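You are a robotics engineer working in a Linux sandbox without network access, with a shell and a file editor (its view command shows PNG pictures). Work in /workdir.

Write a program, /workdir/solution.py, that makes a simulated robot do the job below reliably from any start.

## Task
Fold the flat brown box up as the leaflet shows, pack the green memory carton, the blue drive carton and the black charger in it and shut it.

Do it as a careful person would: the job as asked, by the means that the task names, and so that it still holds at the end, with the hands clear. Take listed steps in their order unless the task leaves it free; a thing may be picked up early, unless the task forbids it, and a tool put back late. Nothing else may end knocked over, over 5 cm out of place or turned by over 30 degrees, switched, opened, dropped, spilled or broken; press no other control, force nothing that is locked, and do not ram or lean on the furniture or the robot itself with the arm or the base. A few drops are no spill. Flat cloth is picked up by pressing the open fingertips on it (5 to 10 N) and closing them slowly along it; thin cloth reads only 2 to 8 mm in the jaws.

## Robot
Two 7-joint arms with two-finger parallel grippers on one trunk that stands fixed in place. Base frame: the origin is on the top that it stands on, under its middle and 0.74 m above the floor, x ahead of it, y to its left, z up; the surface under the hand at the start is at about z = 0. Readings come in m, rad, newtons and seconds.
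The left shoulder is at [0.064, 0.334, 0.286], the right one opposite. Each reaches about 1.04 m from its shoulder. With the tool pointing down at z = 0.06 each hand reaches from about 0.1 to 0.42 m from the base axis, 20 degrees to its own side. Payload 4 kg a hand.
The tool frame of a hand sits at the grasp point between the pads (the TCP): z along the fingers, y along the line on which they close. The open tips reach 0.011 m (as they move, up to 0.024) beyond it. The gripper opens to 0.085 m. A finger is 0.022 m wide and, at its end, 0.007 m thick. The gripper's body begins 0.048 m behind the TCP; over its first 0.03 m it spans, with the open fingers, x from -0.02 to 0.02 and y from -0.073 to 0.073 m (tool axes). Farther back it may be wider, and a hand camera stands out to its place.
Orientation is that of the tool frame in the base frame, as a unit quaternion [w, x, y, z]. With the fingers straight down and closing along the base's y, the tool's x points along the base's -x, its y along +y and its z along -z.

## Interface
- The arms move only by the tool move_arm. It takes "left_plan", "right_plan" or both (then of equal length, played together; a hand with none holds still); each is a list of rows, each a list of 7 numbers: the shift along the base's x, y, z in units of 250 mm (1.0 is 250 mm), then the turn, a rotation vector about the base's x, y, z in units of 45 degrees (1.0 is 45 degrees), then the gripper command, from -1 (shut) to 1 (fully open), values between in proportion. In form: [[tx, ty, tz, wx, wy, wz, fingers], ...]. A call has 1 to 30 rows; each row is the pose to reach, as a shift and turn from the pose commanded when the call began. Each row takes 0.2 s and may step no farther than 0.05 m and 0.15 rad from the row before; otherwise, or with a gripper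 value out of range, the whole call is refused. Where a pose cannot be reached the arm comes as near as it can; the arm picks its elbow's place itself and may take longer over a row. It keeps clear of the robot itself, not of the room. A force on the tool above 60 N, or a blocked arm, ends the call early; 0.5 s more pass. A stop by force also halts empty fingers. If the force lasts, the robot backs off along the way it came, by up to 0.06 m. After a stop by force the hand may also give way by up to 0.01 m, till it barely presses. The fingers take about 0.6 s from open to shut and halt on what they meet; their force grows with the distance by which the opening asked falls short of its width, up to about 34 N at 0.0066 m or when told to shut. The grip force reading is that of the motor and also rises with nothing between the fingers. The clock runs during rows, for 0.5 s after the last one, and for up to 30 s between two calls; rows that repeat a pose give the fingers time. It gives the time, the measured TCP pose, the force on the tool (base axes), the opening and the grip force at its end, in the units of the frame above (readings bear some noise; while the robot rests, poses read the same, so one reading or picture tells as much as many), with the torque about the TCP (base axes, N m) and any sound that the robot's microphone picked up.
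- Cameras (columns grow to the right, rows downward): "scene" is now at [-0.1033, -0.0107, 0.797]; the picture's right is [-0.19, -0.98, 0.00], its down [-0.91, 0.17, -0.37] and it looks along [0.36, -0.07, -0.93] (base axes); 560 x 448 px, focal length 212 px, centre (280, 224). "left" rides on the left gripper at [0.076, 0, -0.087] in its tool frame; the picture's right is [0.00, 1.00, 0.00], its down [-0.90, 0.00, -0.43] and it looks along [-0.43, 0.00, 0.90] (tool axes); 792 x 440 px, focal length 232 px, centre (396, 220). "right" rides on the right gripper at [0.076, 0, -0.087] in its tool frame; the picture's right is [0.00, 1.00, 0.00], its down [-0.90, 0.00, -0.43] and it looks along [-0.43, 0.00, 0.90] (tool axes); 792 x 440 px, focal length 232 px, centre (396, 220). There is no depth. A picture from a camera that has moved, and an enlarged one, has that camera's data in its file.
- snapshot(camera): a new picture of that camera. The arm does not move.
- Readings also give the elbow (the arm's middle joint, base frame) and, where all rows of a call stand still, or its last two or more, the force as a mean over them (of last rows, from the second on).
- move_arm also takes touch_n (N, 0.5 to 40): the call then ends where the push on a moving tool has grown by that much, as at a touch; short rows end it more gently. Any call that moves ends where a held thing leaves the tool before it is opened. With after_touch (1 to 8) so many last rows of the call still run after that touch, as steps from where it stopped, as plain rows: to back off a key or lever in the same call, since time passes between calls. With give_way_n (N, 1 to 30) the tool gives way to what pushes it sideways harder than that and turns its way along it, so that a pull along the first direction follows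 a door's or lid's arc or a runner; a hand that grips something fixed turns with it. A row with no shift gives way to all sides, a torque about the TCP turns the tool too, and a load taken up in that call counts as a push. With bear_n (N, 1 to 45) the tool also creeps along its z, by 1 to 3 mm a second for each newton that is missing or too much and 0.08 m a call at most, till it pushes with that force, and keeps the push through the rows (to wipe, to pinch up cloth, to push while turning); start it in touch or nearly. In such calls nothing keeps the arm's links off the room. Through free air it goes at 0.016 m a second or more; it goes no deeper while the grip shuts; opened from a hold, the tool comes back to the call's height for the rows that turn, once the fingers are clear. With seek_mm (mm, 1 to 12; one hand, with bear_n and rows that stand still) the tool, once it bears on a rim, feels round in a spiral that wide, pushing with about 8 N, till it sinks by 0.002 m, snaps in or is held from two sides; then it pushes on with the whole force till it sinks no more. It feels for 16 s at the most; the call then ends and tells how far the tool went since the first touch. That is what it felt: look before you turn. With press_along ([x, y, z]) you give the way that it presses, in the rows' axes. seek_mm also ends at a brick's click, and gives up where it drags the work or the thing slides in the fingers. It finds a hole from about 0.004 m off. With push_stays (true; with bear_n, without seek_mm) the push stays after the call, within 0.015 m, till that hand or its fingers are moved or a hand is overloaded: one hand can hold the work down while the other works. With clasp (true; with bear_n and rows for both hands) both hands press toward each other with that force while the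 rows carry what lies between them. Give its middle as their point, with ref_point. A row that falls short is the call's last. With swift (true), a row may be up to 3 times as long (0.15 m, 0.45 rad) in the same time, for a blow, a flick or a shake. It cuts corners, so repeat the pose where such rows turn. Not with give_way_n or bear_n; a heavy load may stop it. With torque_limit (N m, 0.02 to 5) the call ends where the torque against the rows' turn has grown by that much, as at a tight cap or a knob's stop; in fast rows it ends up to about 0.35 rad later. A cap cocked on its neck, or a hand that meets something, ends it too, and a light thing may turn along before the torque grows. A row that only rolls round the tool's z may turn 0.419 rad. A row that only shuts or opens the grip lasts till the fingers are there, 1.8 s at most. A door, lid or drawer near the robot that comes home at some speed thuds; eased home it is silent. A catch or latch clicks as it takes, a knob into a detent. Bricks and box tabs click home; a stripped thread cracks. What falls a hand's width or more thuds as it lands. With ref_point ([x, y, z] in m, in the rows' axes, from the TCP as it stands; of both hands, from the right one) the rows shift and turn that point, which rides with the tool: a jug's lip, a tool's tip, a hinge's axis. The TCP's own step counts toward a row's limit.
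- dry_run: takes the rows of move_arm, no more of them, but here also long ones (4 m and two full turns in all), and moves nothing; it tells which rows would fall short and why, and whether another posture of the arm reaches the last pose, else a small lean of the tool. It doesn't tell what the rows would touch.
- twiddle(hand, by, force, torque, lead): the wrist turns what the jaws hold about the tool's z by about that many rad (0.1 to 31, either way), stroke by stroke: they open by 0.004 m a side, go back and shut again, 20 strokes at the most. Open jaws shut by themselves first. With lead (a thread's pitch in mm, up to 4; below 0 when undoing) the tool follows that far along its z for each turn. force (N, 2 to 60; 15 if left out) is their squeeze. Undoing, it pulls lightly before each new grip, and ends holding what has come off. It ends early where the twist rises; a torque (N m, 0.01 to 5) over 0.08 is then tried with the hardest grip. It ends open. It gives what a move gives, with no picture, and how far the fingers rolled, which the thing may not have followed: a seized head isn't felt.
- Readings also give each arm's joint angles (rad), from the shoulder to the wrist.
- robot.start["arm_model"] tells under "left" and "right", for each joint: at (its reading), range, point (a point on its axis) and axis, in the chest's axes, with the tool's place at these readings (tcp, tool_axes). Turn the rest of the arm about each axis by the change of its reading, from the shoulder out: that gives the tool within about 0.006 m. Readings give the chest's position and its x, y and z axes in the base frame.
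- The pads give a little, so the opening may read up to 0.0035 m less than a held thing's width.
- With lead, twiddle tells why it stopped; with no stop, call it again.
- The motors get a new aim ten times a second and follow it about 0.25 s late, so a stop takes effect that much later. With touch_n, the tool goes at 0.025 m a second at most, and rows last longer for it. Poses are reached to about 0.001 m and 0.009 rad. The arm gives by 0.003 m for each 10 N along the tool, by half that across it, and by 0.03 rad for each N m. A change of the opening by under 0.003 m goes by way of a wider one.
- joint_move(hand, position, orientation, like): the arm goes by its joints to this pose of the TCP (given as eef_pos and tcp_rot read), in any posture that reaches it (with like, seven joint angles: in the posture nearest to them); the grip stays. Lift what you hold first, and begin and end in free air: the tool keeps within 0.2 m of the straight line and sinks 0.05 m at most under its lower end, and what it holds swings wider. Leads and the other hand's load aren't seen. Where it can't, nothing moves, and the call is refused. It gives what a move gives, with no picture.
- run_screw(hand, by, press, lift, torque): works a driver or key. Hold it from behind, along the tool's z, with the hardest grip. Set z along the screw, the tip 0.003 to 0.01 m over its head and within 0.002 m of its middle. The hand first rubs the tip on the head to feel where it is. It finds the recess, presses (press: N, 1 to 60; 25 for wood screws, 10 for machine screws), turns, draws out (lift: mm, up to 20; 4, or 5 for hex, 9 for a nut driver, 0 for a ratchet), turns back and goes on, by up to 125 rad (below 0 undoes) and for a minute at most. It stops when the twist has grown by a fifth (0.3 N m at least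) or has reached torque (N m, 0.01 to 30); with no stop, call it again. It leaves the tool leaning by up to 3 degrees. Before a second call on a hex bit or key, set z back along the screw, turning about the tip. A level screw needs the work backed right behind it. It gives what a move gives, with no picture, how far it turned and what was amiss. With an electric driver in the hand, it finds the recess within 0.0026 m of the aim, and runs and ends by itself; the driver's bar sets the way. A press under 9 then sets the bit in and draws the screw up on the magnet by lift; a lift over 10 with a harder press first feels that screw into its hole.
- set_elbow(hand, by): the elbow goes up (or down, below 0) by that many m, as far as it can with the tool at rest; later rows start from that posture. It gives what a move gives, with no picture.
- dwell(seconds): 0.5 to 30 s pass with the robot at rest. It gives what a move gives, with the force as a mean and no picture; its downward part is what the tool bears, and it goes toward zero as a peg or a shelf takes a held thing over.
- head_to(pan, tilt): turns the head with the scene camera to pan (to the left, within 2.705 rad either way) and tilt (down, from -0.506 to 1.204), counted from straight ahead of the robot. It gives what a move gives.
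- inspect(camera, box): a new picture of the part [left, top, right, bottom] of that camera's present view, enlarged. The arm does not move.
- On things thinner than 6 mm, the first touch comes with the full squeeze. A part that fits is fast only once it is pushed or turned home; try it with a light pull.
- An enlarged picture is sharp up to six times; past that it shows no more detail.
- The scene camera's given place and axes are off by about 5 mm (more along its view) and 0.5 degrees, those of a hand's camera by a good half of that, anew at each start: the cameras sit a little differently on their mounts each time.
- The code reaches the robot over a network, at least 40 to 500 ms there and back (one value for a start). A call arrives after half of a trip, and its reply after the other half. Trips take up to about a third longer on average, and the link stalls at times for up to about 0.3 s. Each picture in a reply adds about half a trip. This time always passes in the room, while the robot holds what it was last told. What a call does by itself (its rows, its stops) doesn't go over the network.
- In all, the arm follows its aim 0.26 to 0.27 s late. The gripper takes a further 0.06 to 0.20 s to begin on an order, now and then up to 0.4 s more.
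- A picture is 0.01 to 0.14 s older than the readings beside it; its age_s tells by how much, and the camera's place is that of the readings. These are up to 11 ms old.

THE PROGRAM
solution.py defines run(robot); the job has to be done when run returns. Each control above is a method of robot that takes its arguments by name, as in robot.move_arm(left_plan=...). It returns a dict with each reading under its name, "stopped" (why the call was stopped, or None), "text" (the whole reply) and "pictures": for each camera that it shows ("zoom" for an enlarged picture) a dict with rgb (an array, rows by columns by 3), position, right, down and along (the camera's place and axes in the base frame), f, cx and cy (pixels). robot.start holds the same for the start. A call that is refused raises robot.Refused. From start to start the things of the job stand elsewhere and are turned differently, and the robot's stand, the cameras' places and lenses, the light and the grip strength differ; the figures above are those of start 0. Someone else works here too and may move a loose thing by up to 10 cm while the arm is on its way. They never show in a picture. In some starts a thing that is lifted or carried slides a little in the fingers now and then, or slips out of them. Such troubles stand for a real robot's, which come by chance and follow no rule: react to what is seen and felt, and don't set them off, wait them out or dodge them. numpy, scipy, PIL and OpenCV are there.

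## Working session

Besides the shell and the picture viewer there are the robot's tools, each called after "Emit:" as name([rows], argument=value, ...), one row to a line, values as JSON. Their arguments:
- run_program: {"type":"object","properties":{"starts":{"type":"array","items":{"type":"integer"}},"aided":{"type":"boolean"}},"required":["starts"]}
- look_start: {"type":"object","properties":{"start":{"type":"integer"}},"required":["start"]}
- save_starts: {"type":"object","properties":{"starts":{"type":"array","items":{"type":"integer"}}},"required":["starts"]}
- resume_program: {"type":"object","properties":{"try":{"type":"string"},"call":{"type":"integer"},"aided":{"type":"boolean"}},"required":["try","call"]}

Start 0 reads:
time_s: 0.0
left_eef_pos: [0.4533, -0.0767, 0.3414]
left_tcp_rot: [0.0, 0.0, 1.0, 0.0]
left_ft_force: [-0.1, 0.0, -0.1]
left_wrist_torque: [0.0, 0.0, 0.0]
left_finger_gap: 0.0852
left_finger_force: 0.1
left_joint angles: [0.827, 0.642, 0.068, 0.836, -0.04, 1.663, 2.365]
left_elbow: [0.2365, 0.1461, 0.6243]
right_eef_pos: [0.4516, -0.5989, 0.3156]
right_tcp_rot: [0.0, 0.0, 1.0, 0.0]
right_ft_force: [-0.4, 0.1, -0.3]
right_wrist_torque: [0.02, -0.04, 0.01]
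right_finger_gap: 0.0852
right_finger_force: 0.1
right_joint angles: [-0.269, 0.422, 0.531, 1.339, -0.211, 1.436, -2.353]
right_elbow: [0.2272, -0.3801, 0.6682]
chest position: [-0.0001, -0.0, 0.2858]
chest axes: [[1.0, -0.0002, 0.0], [0.0002, 1.0, 0.0], [0.0, 0.0, 1.0]]
head pan, tilt: [-0.187, 1.194]
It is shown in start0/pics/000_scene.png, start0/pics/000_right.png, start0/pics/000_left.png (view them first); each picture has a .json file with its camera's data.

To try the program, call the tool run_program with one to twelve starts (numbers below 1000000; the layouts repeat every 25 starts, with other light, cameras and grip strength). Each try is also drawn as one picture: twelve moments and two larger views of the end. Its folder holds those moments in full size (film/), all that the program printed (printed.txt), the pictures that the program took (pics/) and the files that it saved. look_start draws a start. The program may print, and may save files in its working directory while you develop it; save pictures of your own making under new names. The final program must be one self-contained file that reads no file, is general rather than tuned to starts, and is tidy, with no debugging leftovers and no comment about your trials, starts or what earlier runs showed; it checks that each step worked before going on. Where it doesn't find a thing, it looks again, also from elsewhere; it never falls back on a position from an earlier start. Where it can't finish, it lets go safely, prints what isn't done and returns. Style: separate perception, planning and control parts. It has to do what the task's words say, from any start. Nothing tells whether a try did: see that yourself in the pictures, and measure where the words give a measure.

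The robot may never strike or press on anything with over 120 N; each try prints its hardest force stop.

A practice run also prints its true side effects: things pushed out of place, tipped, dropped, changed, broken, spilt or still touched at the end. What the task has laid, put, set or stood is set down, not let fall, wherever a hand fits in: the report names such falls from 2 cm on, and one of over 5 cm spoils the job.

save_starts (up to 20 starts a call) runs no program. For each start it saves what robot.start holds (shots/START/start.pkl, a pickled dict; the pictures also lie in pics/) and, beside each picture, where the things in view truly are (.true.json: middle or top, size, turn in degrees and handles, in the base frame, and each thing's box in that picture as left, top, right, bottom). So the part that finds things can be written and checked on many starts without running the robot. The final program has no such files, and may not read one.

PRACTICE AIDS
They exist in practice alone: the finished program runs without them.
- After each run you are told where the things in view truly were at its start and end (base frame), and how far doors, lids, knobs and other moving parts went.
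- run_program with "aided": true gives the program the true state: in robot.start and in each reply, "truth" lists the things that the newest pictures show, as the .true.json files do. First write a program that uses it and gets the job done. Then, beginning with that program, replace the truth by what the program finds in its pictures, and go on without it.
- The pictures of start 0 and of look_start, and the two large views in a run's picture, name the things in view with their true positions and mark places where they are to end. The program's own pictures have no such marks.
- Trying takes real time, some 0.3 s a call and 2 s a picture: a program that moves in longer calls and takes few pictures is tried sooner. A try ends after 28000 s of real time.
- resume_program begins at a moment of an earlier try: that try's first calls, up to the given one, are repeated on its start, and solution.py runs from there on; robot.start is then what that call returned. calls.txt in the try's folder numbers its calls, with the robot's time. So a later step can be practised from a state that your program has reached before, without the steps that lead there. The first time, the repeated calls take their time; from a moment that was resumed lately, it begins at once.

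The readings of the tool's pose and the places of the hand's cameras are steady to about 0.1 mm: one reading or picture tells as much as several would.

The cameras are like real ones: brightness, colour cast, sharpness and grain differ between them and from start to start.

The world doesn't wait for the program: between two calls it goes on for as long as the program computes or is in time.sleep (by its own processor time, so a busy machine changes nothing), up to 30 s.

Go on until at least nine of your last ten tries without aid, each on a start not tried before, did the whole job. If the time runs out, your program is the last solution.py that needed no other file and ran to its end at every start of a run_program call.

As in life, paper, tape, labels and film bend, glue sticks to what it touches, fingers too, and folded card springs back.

```bash
cd /workdir; ls -laR . | head -50; cat start0/pics/*.json; nproc; free -g; python3 -V
```

```text
.:
total 16
drwxr-xr-x  4 agent agent 4096 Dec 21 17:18 .
drwxr-xr-x 22 root  root  4096 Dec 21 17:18 ..
drwxr-xr-x  2 agent agent 4096 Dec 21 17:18 pics
drwxr-xr-x  3 agent agent 4096 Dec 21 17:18 start0

./pics:
total 8
drwxr-xr-x 2 agent agent 4096 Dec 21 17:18 .
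drwxr-xr-x 4 agent agent 4096 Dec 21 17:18 ..

./start0:
total 12
drwxr-xr-x 3 agent agent 4096 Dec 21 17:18 .
drwxr-xr-x 4 agent agent 4096 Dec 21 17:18 ..
drwxr-xr-x 2 agent agent 4096 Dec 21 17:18 pics

./start0/pics:
total 1208
drwxr-xr-x 2 agent agent   4096 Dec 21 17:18 .
drwxr-xr-x 3 agent agent   4096 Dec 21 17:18 ..
-rw-r--r-- 1 agent agent    196 Jan  1  1970 000_left.json
-rw-r--r-- 1 agent agent 445043 Jan  1  1970 000_left.png
-rw-r--r-- 1 agent agent    195 Jan  1  1970 000_right.json
-rw-r--r-- 1 agent agent 406002 Jan  1  1970 000_right.png
-rw-r--r-- 1 agent agent    200 Jan  1  1970 000_scene.json
-rw-r--r-- 1 agent agent 357468 Jan  1  1970 000_scene.png
{"position": [0.3767, -0.0769, 0.4283], "right": [0.0005, 1.0, 0.0008], "down": [0.9026, -0.0008, 0.4304], "along": [0.4304, 0.0005, -0.9026], "f": 231.7, "cx": 396.0, "cy": 220.0, "age_s": 0.093}{"position": [0.375, -0.5985, 0.4012], "right": [0.0002, 1.0, 0.0008], "down": [0.9027, -0.0005, 0.4303], "along": [0.4303, 0.0006, -0.9027], "f": 231.7, "cx": 396.0, "cy": 220.0, "age_s": 0.097}{"position": [-0.1033, -0.0107, 0.797], "right": [-0.1864, -0.9825, 0.0], "down": [-0.9132, 0.1733, -0.3688], "along": [0.3623, -0.0687, -0.9295], "f": 211.8, "cx": 280.0, "cy": 224.0, "age_s": 0.076}2
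               total        used        free      shared  buff/cache   available
Mem:               3           0           3           0           0           3
Swap:              0           0           0
Python 3.13.15
```

View /workdir/start0/pics/000_scene.png

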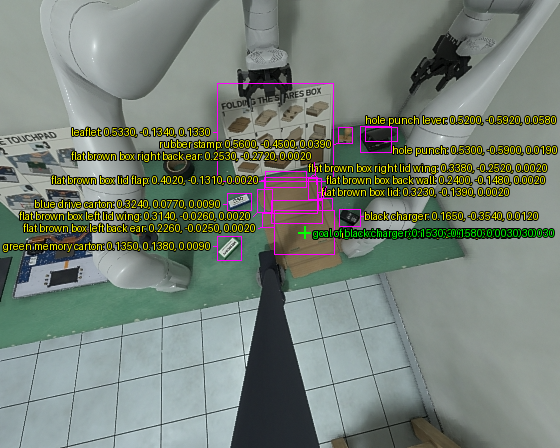

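View /workdir/start0/pics/000_right.png

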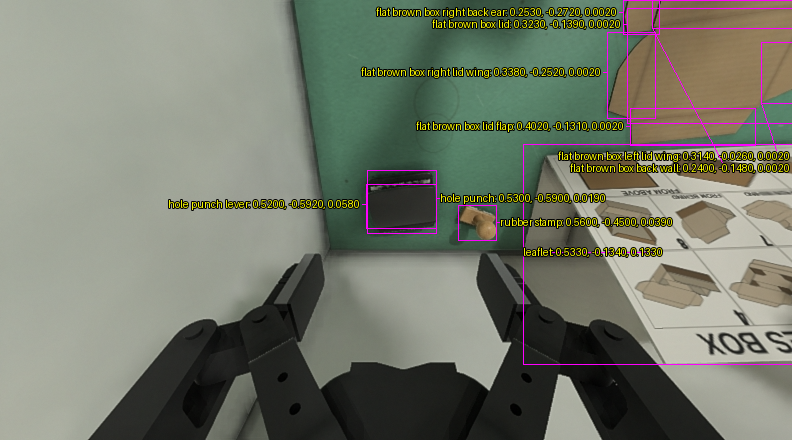

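View /workdir/start0/pics/000_left.png

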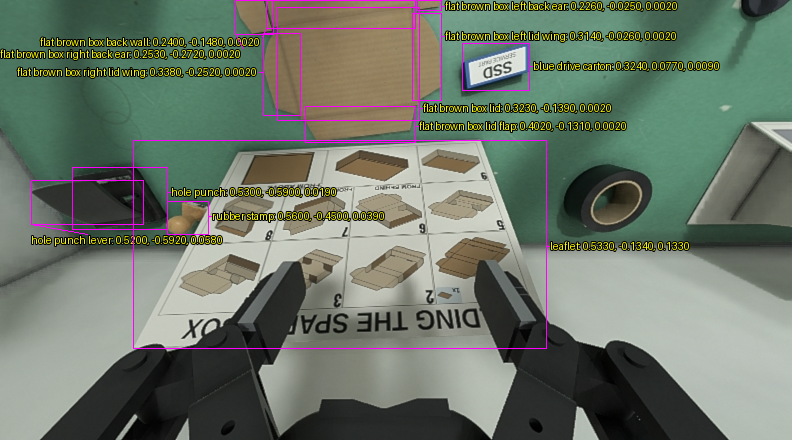

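Emit:
save_starts(starts=[0,1,2,3,4,5,6,7,8,9,10,11,12])

```text
shots/0: start.pkl, pics/000_scene.true.json, pics/000_right.true.json, pics/000_left.true.json
shots/1: start.pkl, pics/000_scene.true.json, pics/000_right.true.json, pics/000_left.true.json
shots/2: start.pkl, pics/000_scene.true.json, pics/000_right.true.json, pics/000_left.true.json
shots/3: start.pkl, pics/000_scene.true.json, pics/000_right.true.json, pics/000_left.true.json
shots/4: start.pkl, pics/000_scene.true.json, pics/000_right.true.json, pics/000_left.true.json
shots/5: start.pkl, pics/000_scene.true.json, pics/000_right.true.json, pics/000_left.true.json
shots/6: start.pkl, pics/000_scene.true.json, pics/000_right.true.json, pics/000_left.true.json
shots/7: start.pkl, pics/000_scene.true.json, pics/000_right.true.json, pics/000_left.true.json
shots/8: start.pkl, pics/000_scene.true.json, pics/000_right.true.json, pics/000_left.true.json
shots/9: start.pkl, pics/000_scene.true.json, pics/000_right.true.json, pics/000_left.true.json
shots/10: start.pkl, pics/000_scene.true.json, pics/000_right.true.json, pics/000_left.true.json
shots/11: start.pkl, pics/000_scene.true.json, pics/000_right.true.json, pics/000_left.true.json
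shots/12: start.pkl, pics/000_scene.true.json, pics/000_right.true.json, pics/000_left.true.json
```

Emit:
look_start(start=1)

```text
time_s: 0.0
left_eef_pos: [0.511, 0.5692, 0.2366]
left_tcp_rot: [0.0, 0.0, 1.0, 0.0]
left_ft_force: [-0.3, -0.3, -0.3]
left_wrist_torque: [0.02, 0.01, 0.03]
left_finger_gap: 0.0851
left_finger_force: 0.0
left_joint angles: [-0.133, 0.572, 0.609, 1.388, -0.33, 1.283, -2.381]
left_elbow: [0.2865, 0.3675, 0.6385]
right_eef_pos: [0.3755, 0.0212, 0.276]
right_tcp_rot: [0.0, 0.0, 1.0, 0.0]
right_ft_force: [0.4, -1.1, -0.7]
right_wrist_torque: [0.01, 0.01, 0.0]
right_finger_gap: 0.0854
right_finger_force: 0.0
right_joint angles: [0.833, 0.415, -0.003, 1.431, 0.002, 1.295, 2.304]
right_elbow: [0.1805, -0.2117, 0.6705]
chest position: [0.0, -0.0001, 0.2857]
chest axes: [[1.0, -0.0002, 0.0], [0.0002, 1.0, 0.0], [0.0, 0.0, 1.0]]
head pan, tilt: [0.585, 1.148]
pictures: runs/002_start1/pics/000_scene.png, runs/002_start1/pics/000_right.png, runs/002_start1/pics/000_left.png
```

```bash
cd /workdir; cat shots/0/pics/000_scene.true.json; echo; cat shots/0/pics/000_left.true.json; echo; python3 -c "
import pickle
s=pickle.load(open('shots/0/start.pkl','rb'))
for k,v in s.items():
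    if k=='pictures':
        for c,p in v.items(): print(c,{a:(b if a!='rgb' else b.shape) for a,b in p.items()})
    else: print(k,repr(v))
"; pip list 2>/dev/null
```

```text
{"time_s": 0.0, "things": [{"name": "flat brown box", "centre": [0.151, -0.158, 0.002], "size": [0.203, 0.133, 0.003], "yaw": -84.0, "tilt": 0, "foot_top_z": [0.0, 0.003], "box": [274, 210, 334, 254]}, {"name": "green memory carton", "centre": [0.135, 0.138, 0.009], "size": [0.04, 0.084, 0.018], "yaw": 39.0, "tilt": 0, "foot_top_z": [0.0, 0.018], "box": [217, 236, 241, 260]}, {"name": "flat brown box inside", "top": [0.153, -0.158, 0.003], "size": [0.176, 0.096], "yaw": -84.0}, {"name": "blue drive carton", "centre": [0.324, 0.077, 0.009], "size": [0.036, 0.092, 0.018], "yaw": -166.0, "tilt": 0, "foot_top_z": [0.0, 0.018], "box": [227, 193, 251, 210]}, {"name": "black charger", "centre": [0.165, -0.354, 0.012], "size": [0.042, 0.09, 0.024], "yaw": -40.0, "tilt": 0, "foot_top_z": [0.0, 0.024], "box": [339, 209, 360, 226]}, {"name": "hole punch lever", "centre": [0.52, -0.592, 0.058], "handles": [[0.493, -0.595, 0.072]], "moves": "turns", "axis": [0.14, -0.99, 0.0], "pivot": [0.558, -0.586, 0.034], "now": -0.0, "shut_open": [0.0, 16.0], "box": [365, 127, 397, 141]}, {"name": "leaflet", "centre": [0.533, -0.134, 0.133], "size": [0.42, 0.193, 0.265], "yaw": -87.0, "tilt": 0, "foot_top_z": [0.0, 0.265], "box": [217, 83, 333, 181]}, {"name": "hole punch", "centre": [0.53, -0.59, 0.019], "size": [0.115, 0.105, 0.038], "yaw": -82.0, "tilt": 0, "foot_top_z": [0.0, 0.038], "box": [360, 126, 391, 152]}, {"name": "rubber stamp", "centre": [0.56, -0.45, 0.039], "size": [0.062, 0.032, 0.078], "yaw": -110.0, "tilt": 0, "foot_top_z": [0.0, 0.078], "handles": [[0.56, -0.45, 0.061]], "box": [338, 127, 352, 143]},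 {"name": "flat brown box lid flap", "centre": [0.402, -0.131, 0.002], "handles": [[0.413, -0.13, 0.002]], "moves": "turns", "axis": [0.11, -0.99, 0.0], "pivot": [0.384, -0.133, 0.002], "now": 0.0, "shut_open": [90.0, 0.0], "box": [265, 171, 306, 187]}, {"name": "flat brown box lid", "centre": [0.323, -0.139, 0.002], "moves": "turns", "axis": [0.11, -0.99, 0.0], "pivot": [0.262, -0.146, 0.002], "now": -0.0, "shut_open": [90.0, 0.0], "box": [264, 177, 317, 213]}, {"name": "flat brown box left lid wing", "centre": [0.314, -0.026, 0.002], "handles": [[0.323, -0.013, 0.002]], "moves": "turns", "axis": [0.99, 0.11, 0.0], "pivot": [0.313, -0.043, 0.002], "now": 0.0, "shut_open": [90.0, 0.0], "box": [257, 189, 272, 212]}, {"name": "flat brown box right lid wing", "centre": [0.338, -0.252, 0.002], "handles": [[0.35, -0.263, 0.002]], "moves": "turns", "axis": [-0.99, -0.11, 0.0], "pivot": [0.334, -0.236, 0.002], "now": 0.0, "shut_open": [90.0, 0.0], "box": [308, 178, 321, 199]}, {"name": "flat brown box back wall", "centre": [0.24, -0.148, 0.002], "moves": "turns", "axis": [0.11, -0.99, 0.0], "pivot": [0.217, -0.151, 0.002], "now": -0.0, "shut_open": [90.0, 0.0], "box": [271, 200, 322, 223]}, {"name": "flat brown box left back ear", "centre": [0.226, -0.025, 0.002], "handles": [[0.246, -0.032, 0.002]], "moves": "turns", "axis": [0.11, -0.99, 0.0], "pivot": [0.2, -0.027, 0.002], "now": 0.0, "shut_open": [90.0, 0.0], "box": [262, 213, 274, 227]}, {"name": "flat brown box right back ear", "centre": [0.253, -0.272, 0.002], "handles": [[0.271, -0.265, 0.002]], "moves": "turns", "axis": [0.11, -0.99, 0.0], "pivot": [0.227, -0.275, 0.002], "now": 0.0, "shut_open": [90.0, 0.0], "box": [318, 198, 332, 210]}]}
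{"time_s": 0.0, "things": [{"name": "flat brown box", "centre": [0.151, -0.158, 0.002], "size": [0.203, 0.133, 0.003], "yaw": -84.0, "tilt": 0, "foot_top_z": [0.0, 0.003]}, {"name": "green memory carton", "centre": [0.135, 0.138, 0.009], "size": [0.04, 0.084, 0.018], "yaw": 39.0, "tilt": 0, "foot_top_z": [0.0, 0.018]}, {"name": "flat brown box inside", "top": [0.153, -0.158, 0.003], "size": [0.176, 0.096], "yaw": -84.0}, {"name": "blue drive carton", "centre": [0.324, 0.077, 0.009], "size": [0.036, 0.092, 0.018], "yaw": -166.0, "tilt": 0, "foot_top_z": [0.0, 0.018], "box": [462, 43, 529, 90]}, {"name": "black charger", "centre": [0.165, -0.354, 0.012], "size": [0.042, 0.09, 0.024], "yaw": -40.0, "tilt": 0, "foot_top_z": [0.0, 0.024]}, {"name": "hole punch lever", "centre": [0.52, -0.592, 0.058], "handles": [[0.493, -0.595, 0.072]], "moves": "turns", "axis": [0.14, -0.99, 0.0], "pivot": [0.558, -0.586, 0.034], "now": -0.0, "shut_open": [0.0, 16.0], "box": [31, 180, 143, 224]}, {"name": "leaflet", "centre": [0.533, -0.134, 0.133], "size": [0.42, 0.193, 0.265], "yaw": -87.0, "tilt": 0, "foot_top_z": [0.0, 0.265], "box": [133, 140, 546, 348]}, {"name": "hole punch", "centre": [0.53, -0.59, 0.019], "size": [0.115, 0.105, 0.038], "yaw": -82.0, "tilt": 0, "foot_top_z": [0.0, 0.038], "box": [72, 167, 167, 229]}, {"name": "rubber stamp", "centre": [0.56, -0.45, 0.039], "size": [0.062, 0.032, 0.078], "yaw": -110.0, "tilt": 0, "foot_top_z": [0.0, 0.078], "handles": [[0.56, -0.45, 0.061]], "box": [167, 201, 208, 234]}, {"name": "flat brown box lid flap", "centre": [0.402, -0.131, 0.002], "handles": [[0.413, -0.13, 0.002]], "moves": "turns", "axis": [0.11, -0.99, 0.0], "pivot": [0.384, -0.133, 0.002], "now": 0.0, "shut_open": [90.0, 0.0], "box": [305, 106, 415, 142]}, {"name": "flat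 brown box lid", "centre": [0.323, -0.139, 0.002], "moves": "turns", "axis": [0.11, -0.99, 0.0], "pivot": [0.262, -0.146, 0.002], "now": -0.0, "shut_open": [90.0, 0.0], "box": [277, 7, 419, 120]}, {"name": "flat brown box left lid wing", "centre": [0.314, -0.026, 0.002], "handles": [[0.323, -0.013, 0.002]], "moves": "turns", "axis": [0.99, 0.11, 0.0], "pivot": [0.313, -0.043, 0.002], "now": 0.0, "shut_open": [90.0, 0.0], "box": [412, 13, 441, 100]}, {"name": "flat brown box right lid wing", "centre": [0.338, -0.252, 0.002], "handles": [[0.35, -0.263, 0.002]], "moves": "turns", "axis": [-0.99, -0.11, 0.0], "pivot": [0.334, -0.236, 0.002], "now": 0.0, "shut_open": [90.0, 0.0], "box": [263, 33, 300, 115]}, {"name": "flat brown box back wall", "centre": [0.24, -0.148, 0.002], "moves": "turns", "axis": [0.11, -0.99, 0.0], "pivot": [0.217, -0.151, 0.002], "now": -0.0, "shut_open": [90.0, 0.0], "box": [266, 0, 415, 28]}, {"name": "flat brown box left back ear", "centre": [0.226, -0.025, 0.002], "handles": [[0.246, -0.032, 0.002]], "moves": "turns", "axis": [0.11, -0.99, 0.0], "pivot": [0.2, -0.027, 0.002], "now": 0.0, "shut_open": [90.0, 0.0], "box": [417, 0, 441, 10]}, {"name": "flat brown box right back ear", "centre": [0.253, -0.272, 0.002], "handles": [[0.271, -0.265, 0.002]], "moves": "turns", "axis": [0.11, -0.99, 0.0], "pivot": [0.227, -0.275, 0.002], "now": 0.0, "shut_open": [90.0, 0.0], "box": [235, 0, 273, 34]}]}
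stopped None
text 'time_s: 0.0\nleft_eef_pos: [0.4533, -0.0767, 0.3414]\nleft_tcp_rot: [0.0, 0.0, 1.0, 0.0]\nleft_ft_force: [-0.1, 0.0, -0.1]\nleft_wrist_torque: [0.0, 0.0, 0.0]\nleft_finger_gap: 0.0852\nleft_finger_force: 0.1\nleft_joint angles: [0.827, 0.642, 0.068, 0.836, -0.04, 1.663, 2.365]\nleft_elbow: [0.2365, 0.1461, 0.6243]\nright_eef_pos: [0.4516, -0.5989, 0.3156]\nright_tcp_rot: [0.0, 0.0, 1.0, 0.0]\nright_ft_force: [-0.4, 0.1, -0.3]\nright_wrist_torque: [0.02, -0.04, 0.01]\nright_finger_gap: 0.0852\nright_finger_force: 0.1\nright_joint angles: [-0.269, 0.422, 0.531, 1.339, -0.211, 1.436, -2.353]\nright_elbow: [0.2272, -0.3801, 0.6682]\nchest position: [-0.0001, -0.0, 0.2858]\nchest axes: [[1.0, -0.0002, 0.0], [0.0002, 1.0, 0.0], [0.0, 0.0, 1.0]]\nhead pan, tilt: [-0.187, 1.194]'
time_s 0.0
left_eef_pos [0.4533, -0.0767, 0.3414]
left_tcp_rot [0.0, 0.0, 1.0, 0.0]
left_ft_force [-0.1, 0.0, -0.1]
left_wrist_torque [0.0, 0.0, 0.0]
left_finger_gap 0.0852
left_finger_force 0.1
left_joint angles [0.827, 0.642, 0.068, 0.836, -0.04, 1.663, 2.365]
left_elbow [0.2365, 0.1461, 0.6243]
right_eef_pos [0.4516, -0.5989, 0.3156]
right_tcp_rot [0.0, 0.0, 1.0, 0.0]
right_ft_force [-0.4, 0.1, -0.3]
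right_wrist_torque [0.02, -0.04, 0.01]
right_finger_gap 0.0852
right_finger_force 0.1
right_joint angles [-0.269, 0.422, 0.531, 1.339, -0.211, 1.436, -2.353]
right_elbow [0.2272, -0.3801, 0.6682]
chest position [-0.0001, -0.0, 0.2858]
chest axes [[1.0, -0.0002, 0.0], [0.0002, 1.0, 0.0], [0.0, 0.0, 1.0]]
head pan, tilt [-0.187, 1.194]
scene {'position': array([-0.1033, -0.0107,  0.797 ]), 'right': array([-0.1864, -0.9825,  0.    ]), 'down': array([-0.9132,  0.1733, -0.3688]), 'along': array([ 0.3623, -0.0687, -0.9295]), 'f': 211.8, 'cx': 280.0, 'cy': 224.0, 'age_s': 0.076, 'rgb': (448, 560, 3)}
right {'position': array([ 0.375 , -0.5985,  0.4012]), 'right': array([2.e-04, 1.e+00, 8.e-04]), 'down': array([ 9.027e-01, -5.000e-04,  4.303e-01]), 'along': array([ 4.303e-01,  6.000e-04, -9.027e-01]), 'f': 231.7, 'cx': 396.0, 'cy': 220.0, 'age_s': 0.097, 'rgb': (440, 792, 3)}
left {'position': array([ 0.3767, -0.0769,  0.4283]), 'right': array([5.e-04, 1.e+00, 8.e-04]), 'down': array([ 9.026e-01, -8.000e-04,  4.304e-01]), 'along': array([ 4.304e-01,  5.000e-04, -9.026e-01]), 'f': 231.7, 'cx': 396.0, 'cy': 220.0, 'age_s': 0.093, 'rgb': (440, 792, 3)}
arm_model {'left': {'at': [0.82798, 0.64315, 0.06789, 0.83619, -0.04084, 1.66312, 2.36457], 'range': [[-3.05433, 3.05433], [-2.19911, 2.19911], [-3.05433, 3.05433], [0.03491, 2.53073], [-3.05433, 3.05433], [-2.04204, 2.04204], [-3.05433, 3.05433]], 'point': [[0.06, 0.33, -0.1283], [0.064, 0.3336, 0.0], [0.154, 0.245, 0.1684], [0.2349, 0.1476, 0.3365], [0.3784, -0.0026, 0.3555], [0.4534, -0.0767, 0.3653], [0.4533, -0.0768, 0.1978]], 'axis': [[0.0, 0.0, -1.0], [0.7365, 0.6764, 0.0], [0.4056, -0.4417, 0.8002], [0.6981, 0.7149, 0.0407], [0.7098, -0.6984, 0.0924], [0.7014, 0.7128, 0.0], [0.0001, -0.0001, -1.0]], 'slides': [False, False, False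, False, False, False, False], 'tcp': [0.4533, -0.0768, 0.0558], 'tool_axes': [[-1.0, 0.0003, -0.0001], [0.0003, 1.0, -0.0001], [0.0001, -0.0001, -1.0]]}, 'right': {'at': [-0.26808, 0.42167, 0.53093, 1.33867, -0.21066, 1.43658, -2.3534], 'range': [[-3.05433, 3.05433], [-2.19911, 2.19911], [-3.05433, 3.05433], [0.03491, 2.53073], [-3.05433, 3.05433], [-2.04204, 2.04204], [-3.05433, 3.05433]], 'point': [[0.06, -0.33, -0.1283], [0.0586, -0.3352, 0.0], [0.1399, -0.3641, 0.192], [0.2272, -0.3824, 0.3826], [0.3771, -0.5244, 0.3535], [0.4513, -0.5987, 0.3394], [0.4514, -0.5986, 0.1719]], 'axis': [[0.0, 0.0, 1.0], [0.2649, 0.9643, 0.0], [-0.3946, 0.1084, -0.9124], [0.6739, 0.7092, -0.2072], [-0.6987, 0.7029, 0.1335], [0.7092, 0.705, 0.0], [-0.0003, 0.0002, 1.0]], 'slides': [False, False, False, False, False, False, False], 'tcp': [0.4515, -0.5987, 0.0299], 'tool_axes': [[-1.0, 0.0001, -0.0003], [0.0001, 1.0, -0.0002], [0.0003, -0.0002, -1.0]]}}
```

View /workdir/runs/002_start1/pics/000_scene.png

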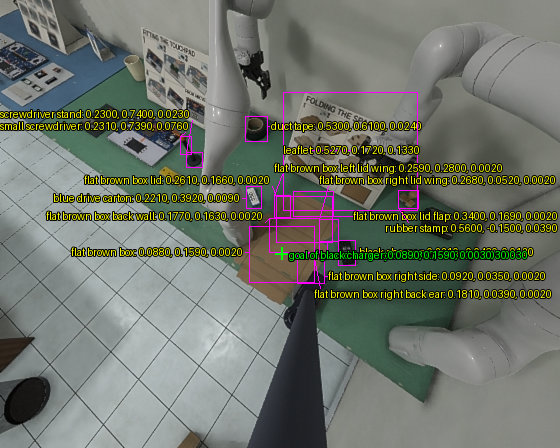

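Emit:
save_starts(starts=[13,14,15,16,17,18,19,20,21,22,23,24])

```text
shots/13: start.pkl, pics/000_scene.true.json, pics/000_right.true.json, pics/000_left.true.json
shots/14: start.pkl, pics/000_scene.true.json, pics/000_right.true.json, pics/000_left.true.json
shots/15: start.pkl, pics/000_scene.true.json, pics/000_right.true.json, pics/000_left.true.json
shots/16: start.pkl, pics/000_scene.true.json, pics/000_right.true.json, pics/000_left.true.json
shots/17: start.pkl, pics/000_scene.true.json, pics/000_right.true.json, pics/000_left.true.json
shots/18: start.pkl, pics/000_scene.true.json, pics/000_right.true.json, pics/000_left.true.json
shots/19: start.pkl, pics/000_scene.true.json, pics/000_right.true.json, pics/000_left.true.json
shots/20: start.pkl, pics/000_scene.true.json, pics/000_right.true.json, pics/000_left.true.json
shots/21: start.pkl, pics/000_scene.true.json, pics/000_right.true.json, pics/000_left.true.json
shots/22: start.pkl, pics/000_scene.true.json, pics/000_right.true.json, pics/000_left.true.json
shots/23: start.pkl, pics/000_scene.true.json, pics/000_right.true.json, pics/000_left.true.json
shots/24: start.pkl, pics/000_scene.true.json, pics/000_right.true.json, pics/000_left.true.json
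```

```bash
cd /workdir; cat > /tmp/a.py <<'E'
import json,pickle,glob,numpy as np
from PIL import Image
for s in range(25):
    T={}
    for c in ['scene','left','right']:
        for t in json.load(open(f'shots/{s}/pics/000_{c}.true.json'))['things']: T[t['name']]=t
    st=pickle.load(open(f'shots/{s}/start.pkl','rb'))
    print(s,'L',st['left_eef_pos'],'R',st['right_eef_pos'],st['head pan, tilt'],st['pictures']['scene']['f'],st['pictures']['left']['f'],st['chest position'])
    for n in ['flat brown box','green memory carton','blue drive carton','black charger','leaflet']:
        t=T.get(n)
        if t: print('   ',n,t['centre'],t['size'],t['yaw'])
    print('    ',[ (n,t['centre'][:2]) for n,t in T.items() if 'flat' not in n and 'carton' not in n and 'charger' not in n and 'leaflet'!=n and 'centre' in t])
ims=[Image.fromarray(pickle.load(open(f'shots/{s}/start.pkl','rb'))['pictures']['scene']['rgb']) for s in range(25)]
for k in range(3):
    W=Image.new('RGB',(560*3,448*3))
    for i,im in enumerate(ims[k*9:k*9+9]): W.paste(im,(560*(i%3),448*(i//3)))
    W.save(f'/tmp/m{k}.png')
E
python3 /tmp/a.py
```

```text
0 L [0.4533, -0.0767, 0.3414] R [0.4516, -0.5989, 0.3156] [-0.187, 1.194] 211.8 231.7 [-0.0001, -0.0, 0.2858]
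    flat brown box [0.151, -0.158, 0.002] [0.203, 0.133, 0.003] -84.0
    green memory carton [0.135, 0.138, 0.009] [0.04, 0.084, 0.018] 39.0
    blue drive carton [0.324, 0.077, 0.009] [0.036, 0.092, 0.018] -166.0
    black charger [0.165, -0.354, 0.012] [0.042, 0.09, 0.024] -40.0
    leaflet [0.533, -0.134, 0.133] [0.42, 0.193, 0.265] -87.0
     [('hole punch lever', [0.52, -0.592]), ('hole punch', [0.53, -0.59]), ('rubber stamp', [0.56, -0.45])]
1 L [0.511, 0.5692, 0.2366] R [0.3755, 0.0212, 0.276] [0.585, 1.148] 216.9 231.7 [0.0, -0.0001, 0.2857]
    flat brown box [0.088, 0.159, 0.002] [0.203, 0.133, 0.003] -88.0
    blue drive carton [0.221, 0.392, 0.009] [0.036, 0.092, 0.018] -35.0
    black charger [0.221, -0.043, 0.012] [0.042, 0.09, 0.024] -50.0
    leaflet [0.527, 0.172, 0.133] [0.42, 0.193, 0.265] -89.0
     [('duct tape', [0.53, 0.61]), ('rubber stamp', [0.56, -0.15]), ('small screwdriver', [0.231, 0.739]), ('screwdriver stand', [0.23, 0.74])]
2 L [0.3854, 0.5802, 0.3279] R [0.3717, 0.0601, 0.2762] [0.511, 1.201] 253.0 231.7 [0.0001, -0.0001, 0.2857]
    flat brown box [0.181, 0.152, 0.002] [0.203, 0.133, 0.003] 93.0
    green memory carton [0.194, -0.069, 0.009] [0.04, 0.084, 0.018] 22.0
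    blue drive carton [0.041, -0.128, 0.009] [0.036, 0.092, 0.018] -160.0
    black charger [0.224, 0.357, 0.012] [0.042, 0.09, 0.024] -81.0
     []
3 L [0.5396, 0.0639, 0.2863] R [0.5705, -0.4177, 0.2364] [-0.112, 1.236] 277.1 231.7 [0.0001, -0.0, 0.2857]
    flat brown box [0.271, -0.031, 0.002] [0.203, 0.133, 0.003] 80.0
    green memory carton [0.016, -0.199, 0.009] [0.04, 0.084, 0.018] -125.0
    blue drive carton [0.168, -0.406, 0.009] [0.036, 0.092, 0.018] -4.0
    black charger [0.204, 0.31, 0.012] [0.042, 0.09, 0.024] 174.0
     [('screw rack', [0.24, -0.605])]
4 L [0.5418, 0.0427, 0.2965] R [0.4908, -0.4243, 0.3101] [-0.417, 1.145] 238.8 231.7 [0.0001, -0.0001, 0.2857]
    flat brown box [0.233, -0.025, 0.002] [0.203, 0.133, 0.003] 65.0
    green memory carton [0.158, -0.255, 0.009] [0.04, 0.084, 0.018] 99.0
    blue drive carton [0.012, -0.2, 0.009] [0.036, 0.092, 0.018] -10.0
    black charger [0.285, 0.199, 0.012] [0.042, 0.09, 0.024] 32.0
     []
5 L [0.4294, 0.1646, 0.3177] R [0.4089, -0.2102, 0.2822] [0.134, 1.201] 258.5 231.7 [0.0, 0.0, 0.2858]
    flat brown box [0.161, -0.072, 0.002] [0.203, 0.133, 0.003] -106.0
    green memory carton [0.093, 0.216, 0.009] [0.04, 0.084, 0.018] -78.0
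    blue drive carton [0.215, 0.265, 0.009] [0.036, 0.092, 0.018] 70.0
    black charger [0.239, -0.31, 0.012] [0.042, 0.09, 0.024] 141.0
    leaflet [0.534, 0.045, 0.133] [0.42, 0.193, 0.265] -87.0
     [('rubber stamp', [0.56, -0.35]), ('hole punch lever', [0.52, -0.492]), ('duct tape', [0.53, 0.41])]
6 L [0.3756, -0.0233, 0.2717] R [0.4561, -0.5631, 0.2423] [-0.473, 1.007] 235.8 231.7 [0.0, 0.0, 0.2859]
    flat brown box [0.219, -0.014, 0.002] [0.203, 0.133, 0.003] 76.0
    green memory carton [0.204, -0.401, 0.009] [0.04, 0.084, 0.018] 138.0
    blue drive carton [0.183, -0.249, 0.009] [0.036, 0.092, 0.018] -77.0
    black charger [0.228, 0.185, 0.012] [0.042, 0.09, 0.024] 45.0
     [('screw rack', [0.24, -0.605]), ('small screwdriver', [0.119, -0.589])]
7 L [0.5168, 0.3507, 0.3386] R [0.5195, -0.1593, 0.2418] [0.154, 1.201] 244.7 231.7 [-0.0, -0.0, 0.2857]
    flat brown box [0.209, 0.06, 0.002] [0.203, 0.133, 0.003] 96.0
    green memory carton [0.183, -0.207, 0.009] [0.04, 0.084, 0.018] -156.0
    blue drive carton [0.061, -0.209, 0.009] [0.036, 0.092, 0.018] -80.0
    black charger [0.19, 0.451, 0.012] [0.042, 0.09, 0.024] -146.0
     []
8 L [0.5433, -0.0047, 0.3315] R [0.4479, -0.6048, 0.2598] [-0.209, 1.084] 224.3 231.7 [-0.0001, 0.0001, 0.2857]
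    flat brown box [0.146, -0.141, 0.002] [0.203, 0.133, 0.003] -87.0
    green memory carton [0.13, 0.224, 0.009] [0.04, 0.084, 0.018] -96.0
    blue drive carton [0.181, 0.129, 0.009] [0.036, 0.092, 0.018] 79.0
    black charger [0.203, -0.407, 0.012] [0.042, 0.09, 0.024] 162.0
    leaflet [0.529, -0.175, 0.133] [0.42, 0.193, 0.265] -91.0
     [('hole punch lever', [0.52, -0.592]), ('hole punch', [0.53, -0.59]), ('rubber stamp', [0.56, -0.45]), ('duct tape', [0.53, 0.31])]
9 L [0.4912, 0.2327, 0.2744] R [0.4415, -0.1282, 0.2783] [0.326, 1.201] 271.4 231.7 [0.0001, -0.0001, 0.2859]
    flat brown box [0.218, 0.041, 0.002] [0.203, 0.133, 0.003] 63.0
    green memory carton [0.198, -0.202, 0.009] [0.04, 0.084, 0.018] 48.0
    blue drive carton [0.079, -0.191, 0.009] [0.036, 0.092, 0.018] -17.0
    black charger [0.229, 0.443, 0.012] [0.042, 0.09, 0.024] -45.0
     []
10 L [0.5433, 0.0131, 0.322] R [0.4064, -0.3613, 0.302] [0.19, 1.201] 228.5 231.7 [-0.0002, -0.0, 0.2857]
    flat brown box [0.187, -0.035, 0.002] [0.203, 0.133, 0.003] 119.0
    green memory carton [0.323, -0.254, 0.009] [0.04, 0.084, 0.018] -123.0
    blue drive carton [0.181, -0.281, 0.009] [0.036, 0.092, 0.018] 126.0
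    black charger [0.18, 0.222, 0.012] [0.042, 0.09, 0.024] -168.0
     [('bracket screw', [0.24, -0.621]), ('small screwdriver', [0.12, -0.589]), ('screw rack', [0.24, -0.605])]
11 L [0.4006, 0.2258, 0.3211] R [0.4423, -0.1254, 0.3336] [0.14, 1.189] 246.3 231.7 [-0.0002, -0.0001, 0.2858]
    flat brown box [0.129, -0.001, 0.002] [0.203, 0.133, 0.003] -89.0
    green memory carton [0.195, 0.257, 0.009] [0.04, 0.084, 0.018] 5.0
    blue drive carton [0.322, 0.243, 0.009] [0.036, 0.092, 0.018] 108.0
    black charger [0.229, -0.298, 0.012] [0.042, 0.09, 0.024] -104.0
    leaflet [0.531, -0.038, 0.133] [0.42, 0.193, 0.265] -89.0
     [('duct tape', [0.53, 0.41]), ('rubber stamp', [0.56, -0.35]), ('small screwdriver', [0.231, 0.539])]
12 L [0.5371, 0.0819, 0.3345] R [0.5025, -0.3011, 0.2577] [-0.024, 1.14] 257.2 231.7 [-0.0, 0.0003, 0.2858]
    flat brown box [0.213, 0.012, 0.002] [0.203, 0.133, 0.003] 103.0
    green memory carton [0.285, -0.315, 0.009] [0.04, 0.084, 0.018] -96.0
    blue drive carton [-0.006, -0.224, 0.009] [0.036, 0.092, 0.018] -120.0
    black charger [0.321, 0.246, 0.012] [0.042, 0.09, 0.024] 25.0
     []
13 L [0.51, 0.4134, 0.3005] R [0.3751, -0.0317, 0.2879] [0.106, 1.201] 265.3 231.7 [0.0, -0.0, 0.2858]
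    flat brown box [0.218, 0.1, 0.002] [0.203, 0.133, 0.003] 119.0
    green memory carton [0.207, -0.195, 0.009] [0.04, 0.084, 0.018] -79.0
    blue drive carton [0.007, -0.196, 0.009] [0.036, 0.092, 0.018] 171.0
    black charger [0.209, 0.35, 0.012] [0.042, 0.09, 0.024] 156.0
     []
14 L [0.5404, -0.0571, 0.3264] R [0.4442, -0.6073, 0.2869] [-0.173, 1.079] 224.2 231.7 [0.0001, 0.0001, 0.2856]
    flat brown box [0.272, -0.079, 0.002] [0.203, 0.133, 0.003] 107.0
    green memory carton [0.312, -0.386, 0.009] [0.04, 0.084, 0.018] -157.0
    blue drive carton [0.193, -0.363, 0.009] [0.036, 0.092, 0.018] -112.0
    black charger [0.165, 0.221, 0.012] [0.042, 0.09, 0.024] -81.0
     [('screw rack', [0.24, -0.605]), ('small screwdriver', [0.12, -0.589]), ('screwdriver stand', [0.12, -0.59])]
15 L [0.3762, -0.0064, 0.2551] R [0.4143, -0.5435, 0.3303] [-0.211, 1.204] 222.1 231.7 [-0.0002, 0.0, 0.2856]
    flat brown box [0.277, -0.064, 0.002] [0.203, 0.133, 0.003] 74.0
    green memory carton [0.294, -0.274, 0.009] [0.04, 0.084, 0.018] 73.0
    blue drive carton [0.194, -0.353, 0.009] [0.036, 0.092, 0.018] 105.0
    black charger [0.104, 0.192, 0.012] [0.042, 0.09, 0.024] -105.0
     []
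16 L [0.5434, 0.0033, 0.2884] R [0.4983, -0.5327, 0.2877] [-0.01, 1.112] 241.0 231.7 [-0.0, 0.0001, 0.2857]
    flat brown box [0.248, -0.078, 0.002] [0.203, 0.133, 0.003] 62.0
    green memory carton [0.166, -0.291, 0.009] [0.04, 0.084, 0.018] -49.0
    blue drive carton [0.009, -0.194, 0.009] [0.036, 0.092, 0.018] -44.0
    black charger [0.197, 0.227, 0.012] [0.042, 0.09, 0.024] 13.0
     [('screw rack', [0.24, -0.605]), ('small screwdriver', [0.119, -0.589])]
17 L [0.4161, 0.1954, 0.3289] R [0.4889, -0.2377, 0.3098] [-0.222, 1.161] 211.6 231.7 [0.0, 0.0001, 0.2857]
    flat brown box [0.207, 0.038, 0.002] [0.203, 0.133, 0.003] 69.0
    green memory carton [0.157, -0.302, 0.009] [0.04, 0.084, 0.018] -159.0
    blue drive carton [0.088, -0.147, 0.009] [0.036, 0.092, 0.018] -3.0
    black charger [0.227, 0.266, 0.012] [0.042, 0.09, 0.024] -150.0
     []
18 L [0.52, 0.2714, 0.2585] R [0.4359, -0.1469, 0.2717] [0.145, 1.171] 236.3 231.7 [0.0002, -0.0001, 0.2857]
    flat brown box [0.156, -0.06, 0.002] [0.203, 0.133, 0.003] -95.0
    green memory carton [0.163, 0.216, 0.009] [0.04, 0.084, 0.018] 134.0
    blue drive carton [0.175, 0.363, 0.009] [0.036, 0.092, 0.018] 102.0
    black charger [0.169, -0.266, 0.012] [0.042, 0.09, 0.024] -64.0
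    leaflet [0.532, -0.069, 0.133] [0.42, 0.193, 0.265] -92.0
     [('duct tape', [0.53, 0.41]), ('rubber stamp', [0.56, -0.35])]
19 L [0.4501, 0.0942, 0.256] R [0.4615, -0.3511, 0.3221] [-0.255, 1.192] 274.9 231.7 [-0.0, -0.0002, 0.2859]
    flat brown box [0.146, 0.041, 0.002] [0.203, 0.133, 0.003] 89.0
    green memory carton [0.097, -0.185, 0.009] [0.04, 0.084, 0.018] 50.0
    blue drive carton [0.257, -0.29, 0.009] [0.036, 0.092, 0.018] 169.0
    black charger [0.191, 0.255, 0.012] [0.042, 0.09, 0.024] -80.0
     []
20 L [0.4011, 0.4817, 0.2959] R [0.3717, 0.0577, 0.3069] [0.176, 1.143] 267.3 231.7 [-0.0, 0.0, 0.2858]
    flat brown box [0.142, 0.035, 0.002] [0.203, 0.133, 0.003] -89.0
    green memory carton [0.276, 0.434, 0.009] [0.04, 0.084, 0.018] 126.0
    blue drive carton [0.285, 0.317, 0.009] [0.036, 0.092, 0.018] 18.0
    black charger [0.027, -0.154, 0.012] [0.042, 0.09, 0.024] -66.0
    leaflet [0.533, 0.099, 0.133] [0.42, 0.193, 0.265] -92.0
     [('small screwdriver', [0.231, 0.639]), ('duct tape', [0.53, 0.51]), ('screwdriver stand', [0.23, 0.64])]
21 L [0.541, -0.0514, 0.3215] R [0.4402, -0.4465, 0.2424] [-0.384, 1.192] 272.6 231.7 [0.0002, -0.0001, 0.2859]
    flat brown box [0.226, -0.075, 0.002] [0.203, 0.133, 0.003] 86.0
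    green memory carton [0.286, -0.289, 0.009] [0.04, 0.084, 0.018] 174.0
    blue drive carton [0.186, -0.314, 0.009] [0.036, 0.092, 0.018] 177.0
    black charger [0.243, 0.182, 0.012] [0.042, 0.09, 0.024] -90.0
     [('small screwdriver', [0.12, -0.589]), ('screwdriver stand', [0.12, -0.59])]
22 L [0.4575, 0.0471, 0.2667] R [0.4175, -0.3485, 0.2777] [-0.145, 1.066] 254.3 231.7 [0.0003, 0.0001, 0.2858]
    flat brown box [0.211, 0.015, 0.002] [0.203, 0.133, 0.003] 73.0
    green memory carton [0.271, -0.278, 0.009] [0.04, 0.084, 0.018] 142.0
    blue drive carton [0.16, -0.238, 0.009] [0.036, 0.092, 0.018] -175.0
    black charger [0.145, 0.209, 0.012] [0.042, 0.09, 0.024] 90.0
     [('bracket screw', [0.24, -0.589]), ('screw rack', [0.24, -0.605])]
23 L [0.5429, 0.0205, 0.3334] R [0.4013, -0.4232, 0.3196] [-0.166, 1.161] 234.2 231.7 [-0.0001, -0.0002, 0.2858]
    flat brown box [0.21, -0.06, 0.002] [0.203, 0.133, 0.003] 79.0
    green memory carton [0.32, -0.363, 0.009] [0.04, 0.084, 0.018] 100.0
    blue drive carton [0.106, -0.227, 0.009] [0.036, 0.092, 0.018] -110.0
    black charger [0.153, 0.234, 0.012] [0.042, 0.09, 0.024] 75.0
     [('small screwdriver', [0.12, -0.589]), ('bracket screw', [0.24, -0.653]), ('screw rack', [0.24, -0.605]), ('screwdriver stand', [0.12, -0.59])]
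24 L [0.5143, 0.1753, 0.2334] R [0.4623, -0.2859, 0.2603] [0.201, 1.171] 287.8 231.7 [0.0001, -0.0, 0.2857]
    flat brown box [0.23, -0.005, 0.002] [0.203, 0.133, 0.003] 66.0
    green memory carton [0.208, -0.256, 0.009] [0.04, 0.084, 0.018] -42.0
    blue drive carton [0.041, -0.156, 0.009] [0.036, 0.092, 0.018] -31.0
    black charger [0.178, 0.257, 0.012] [0.042, 0.09, 0.024] -73.0
     []
```

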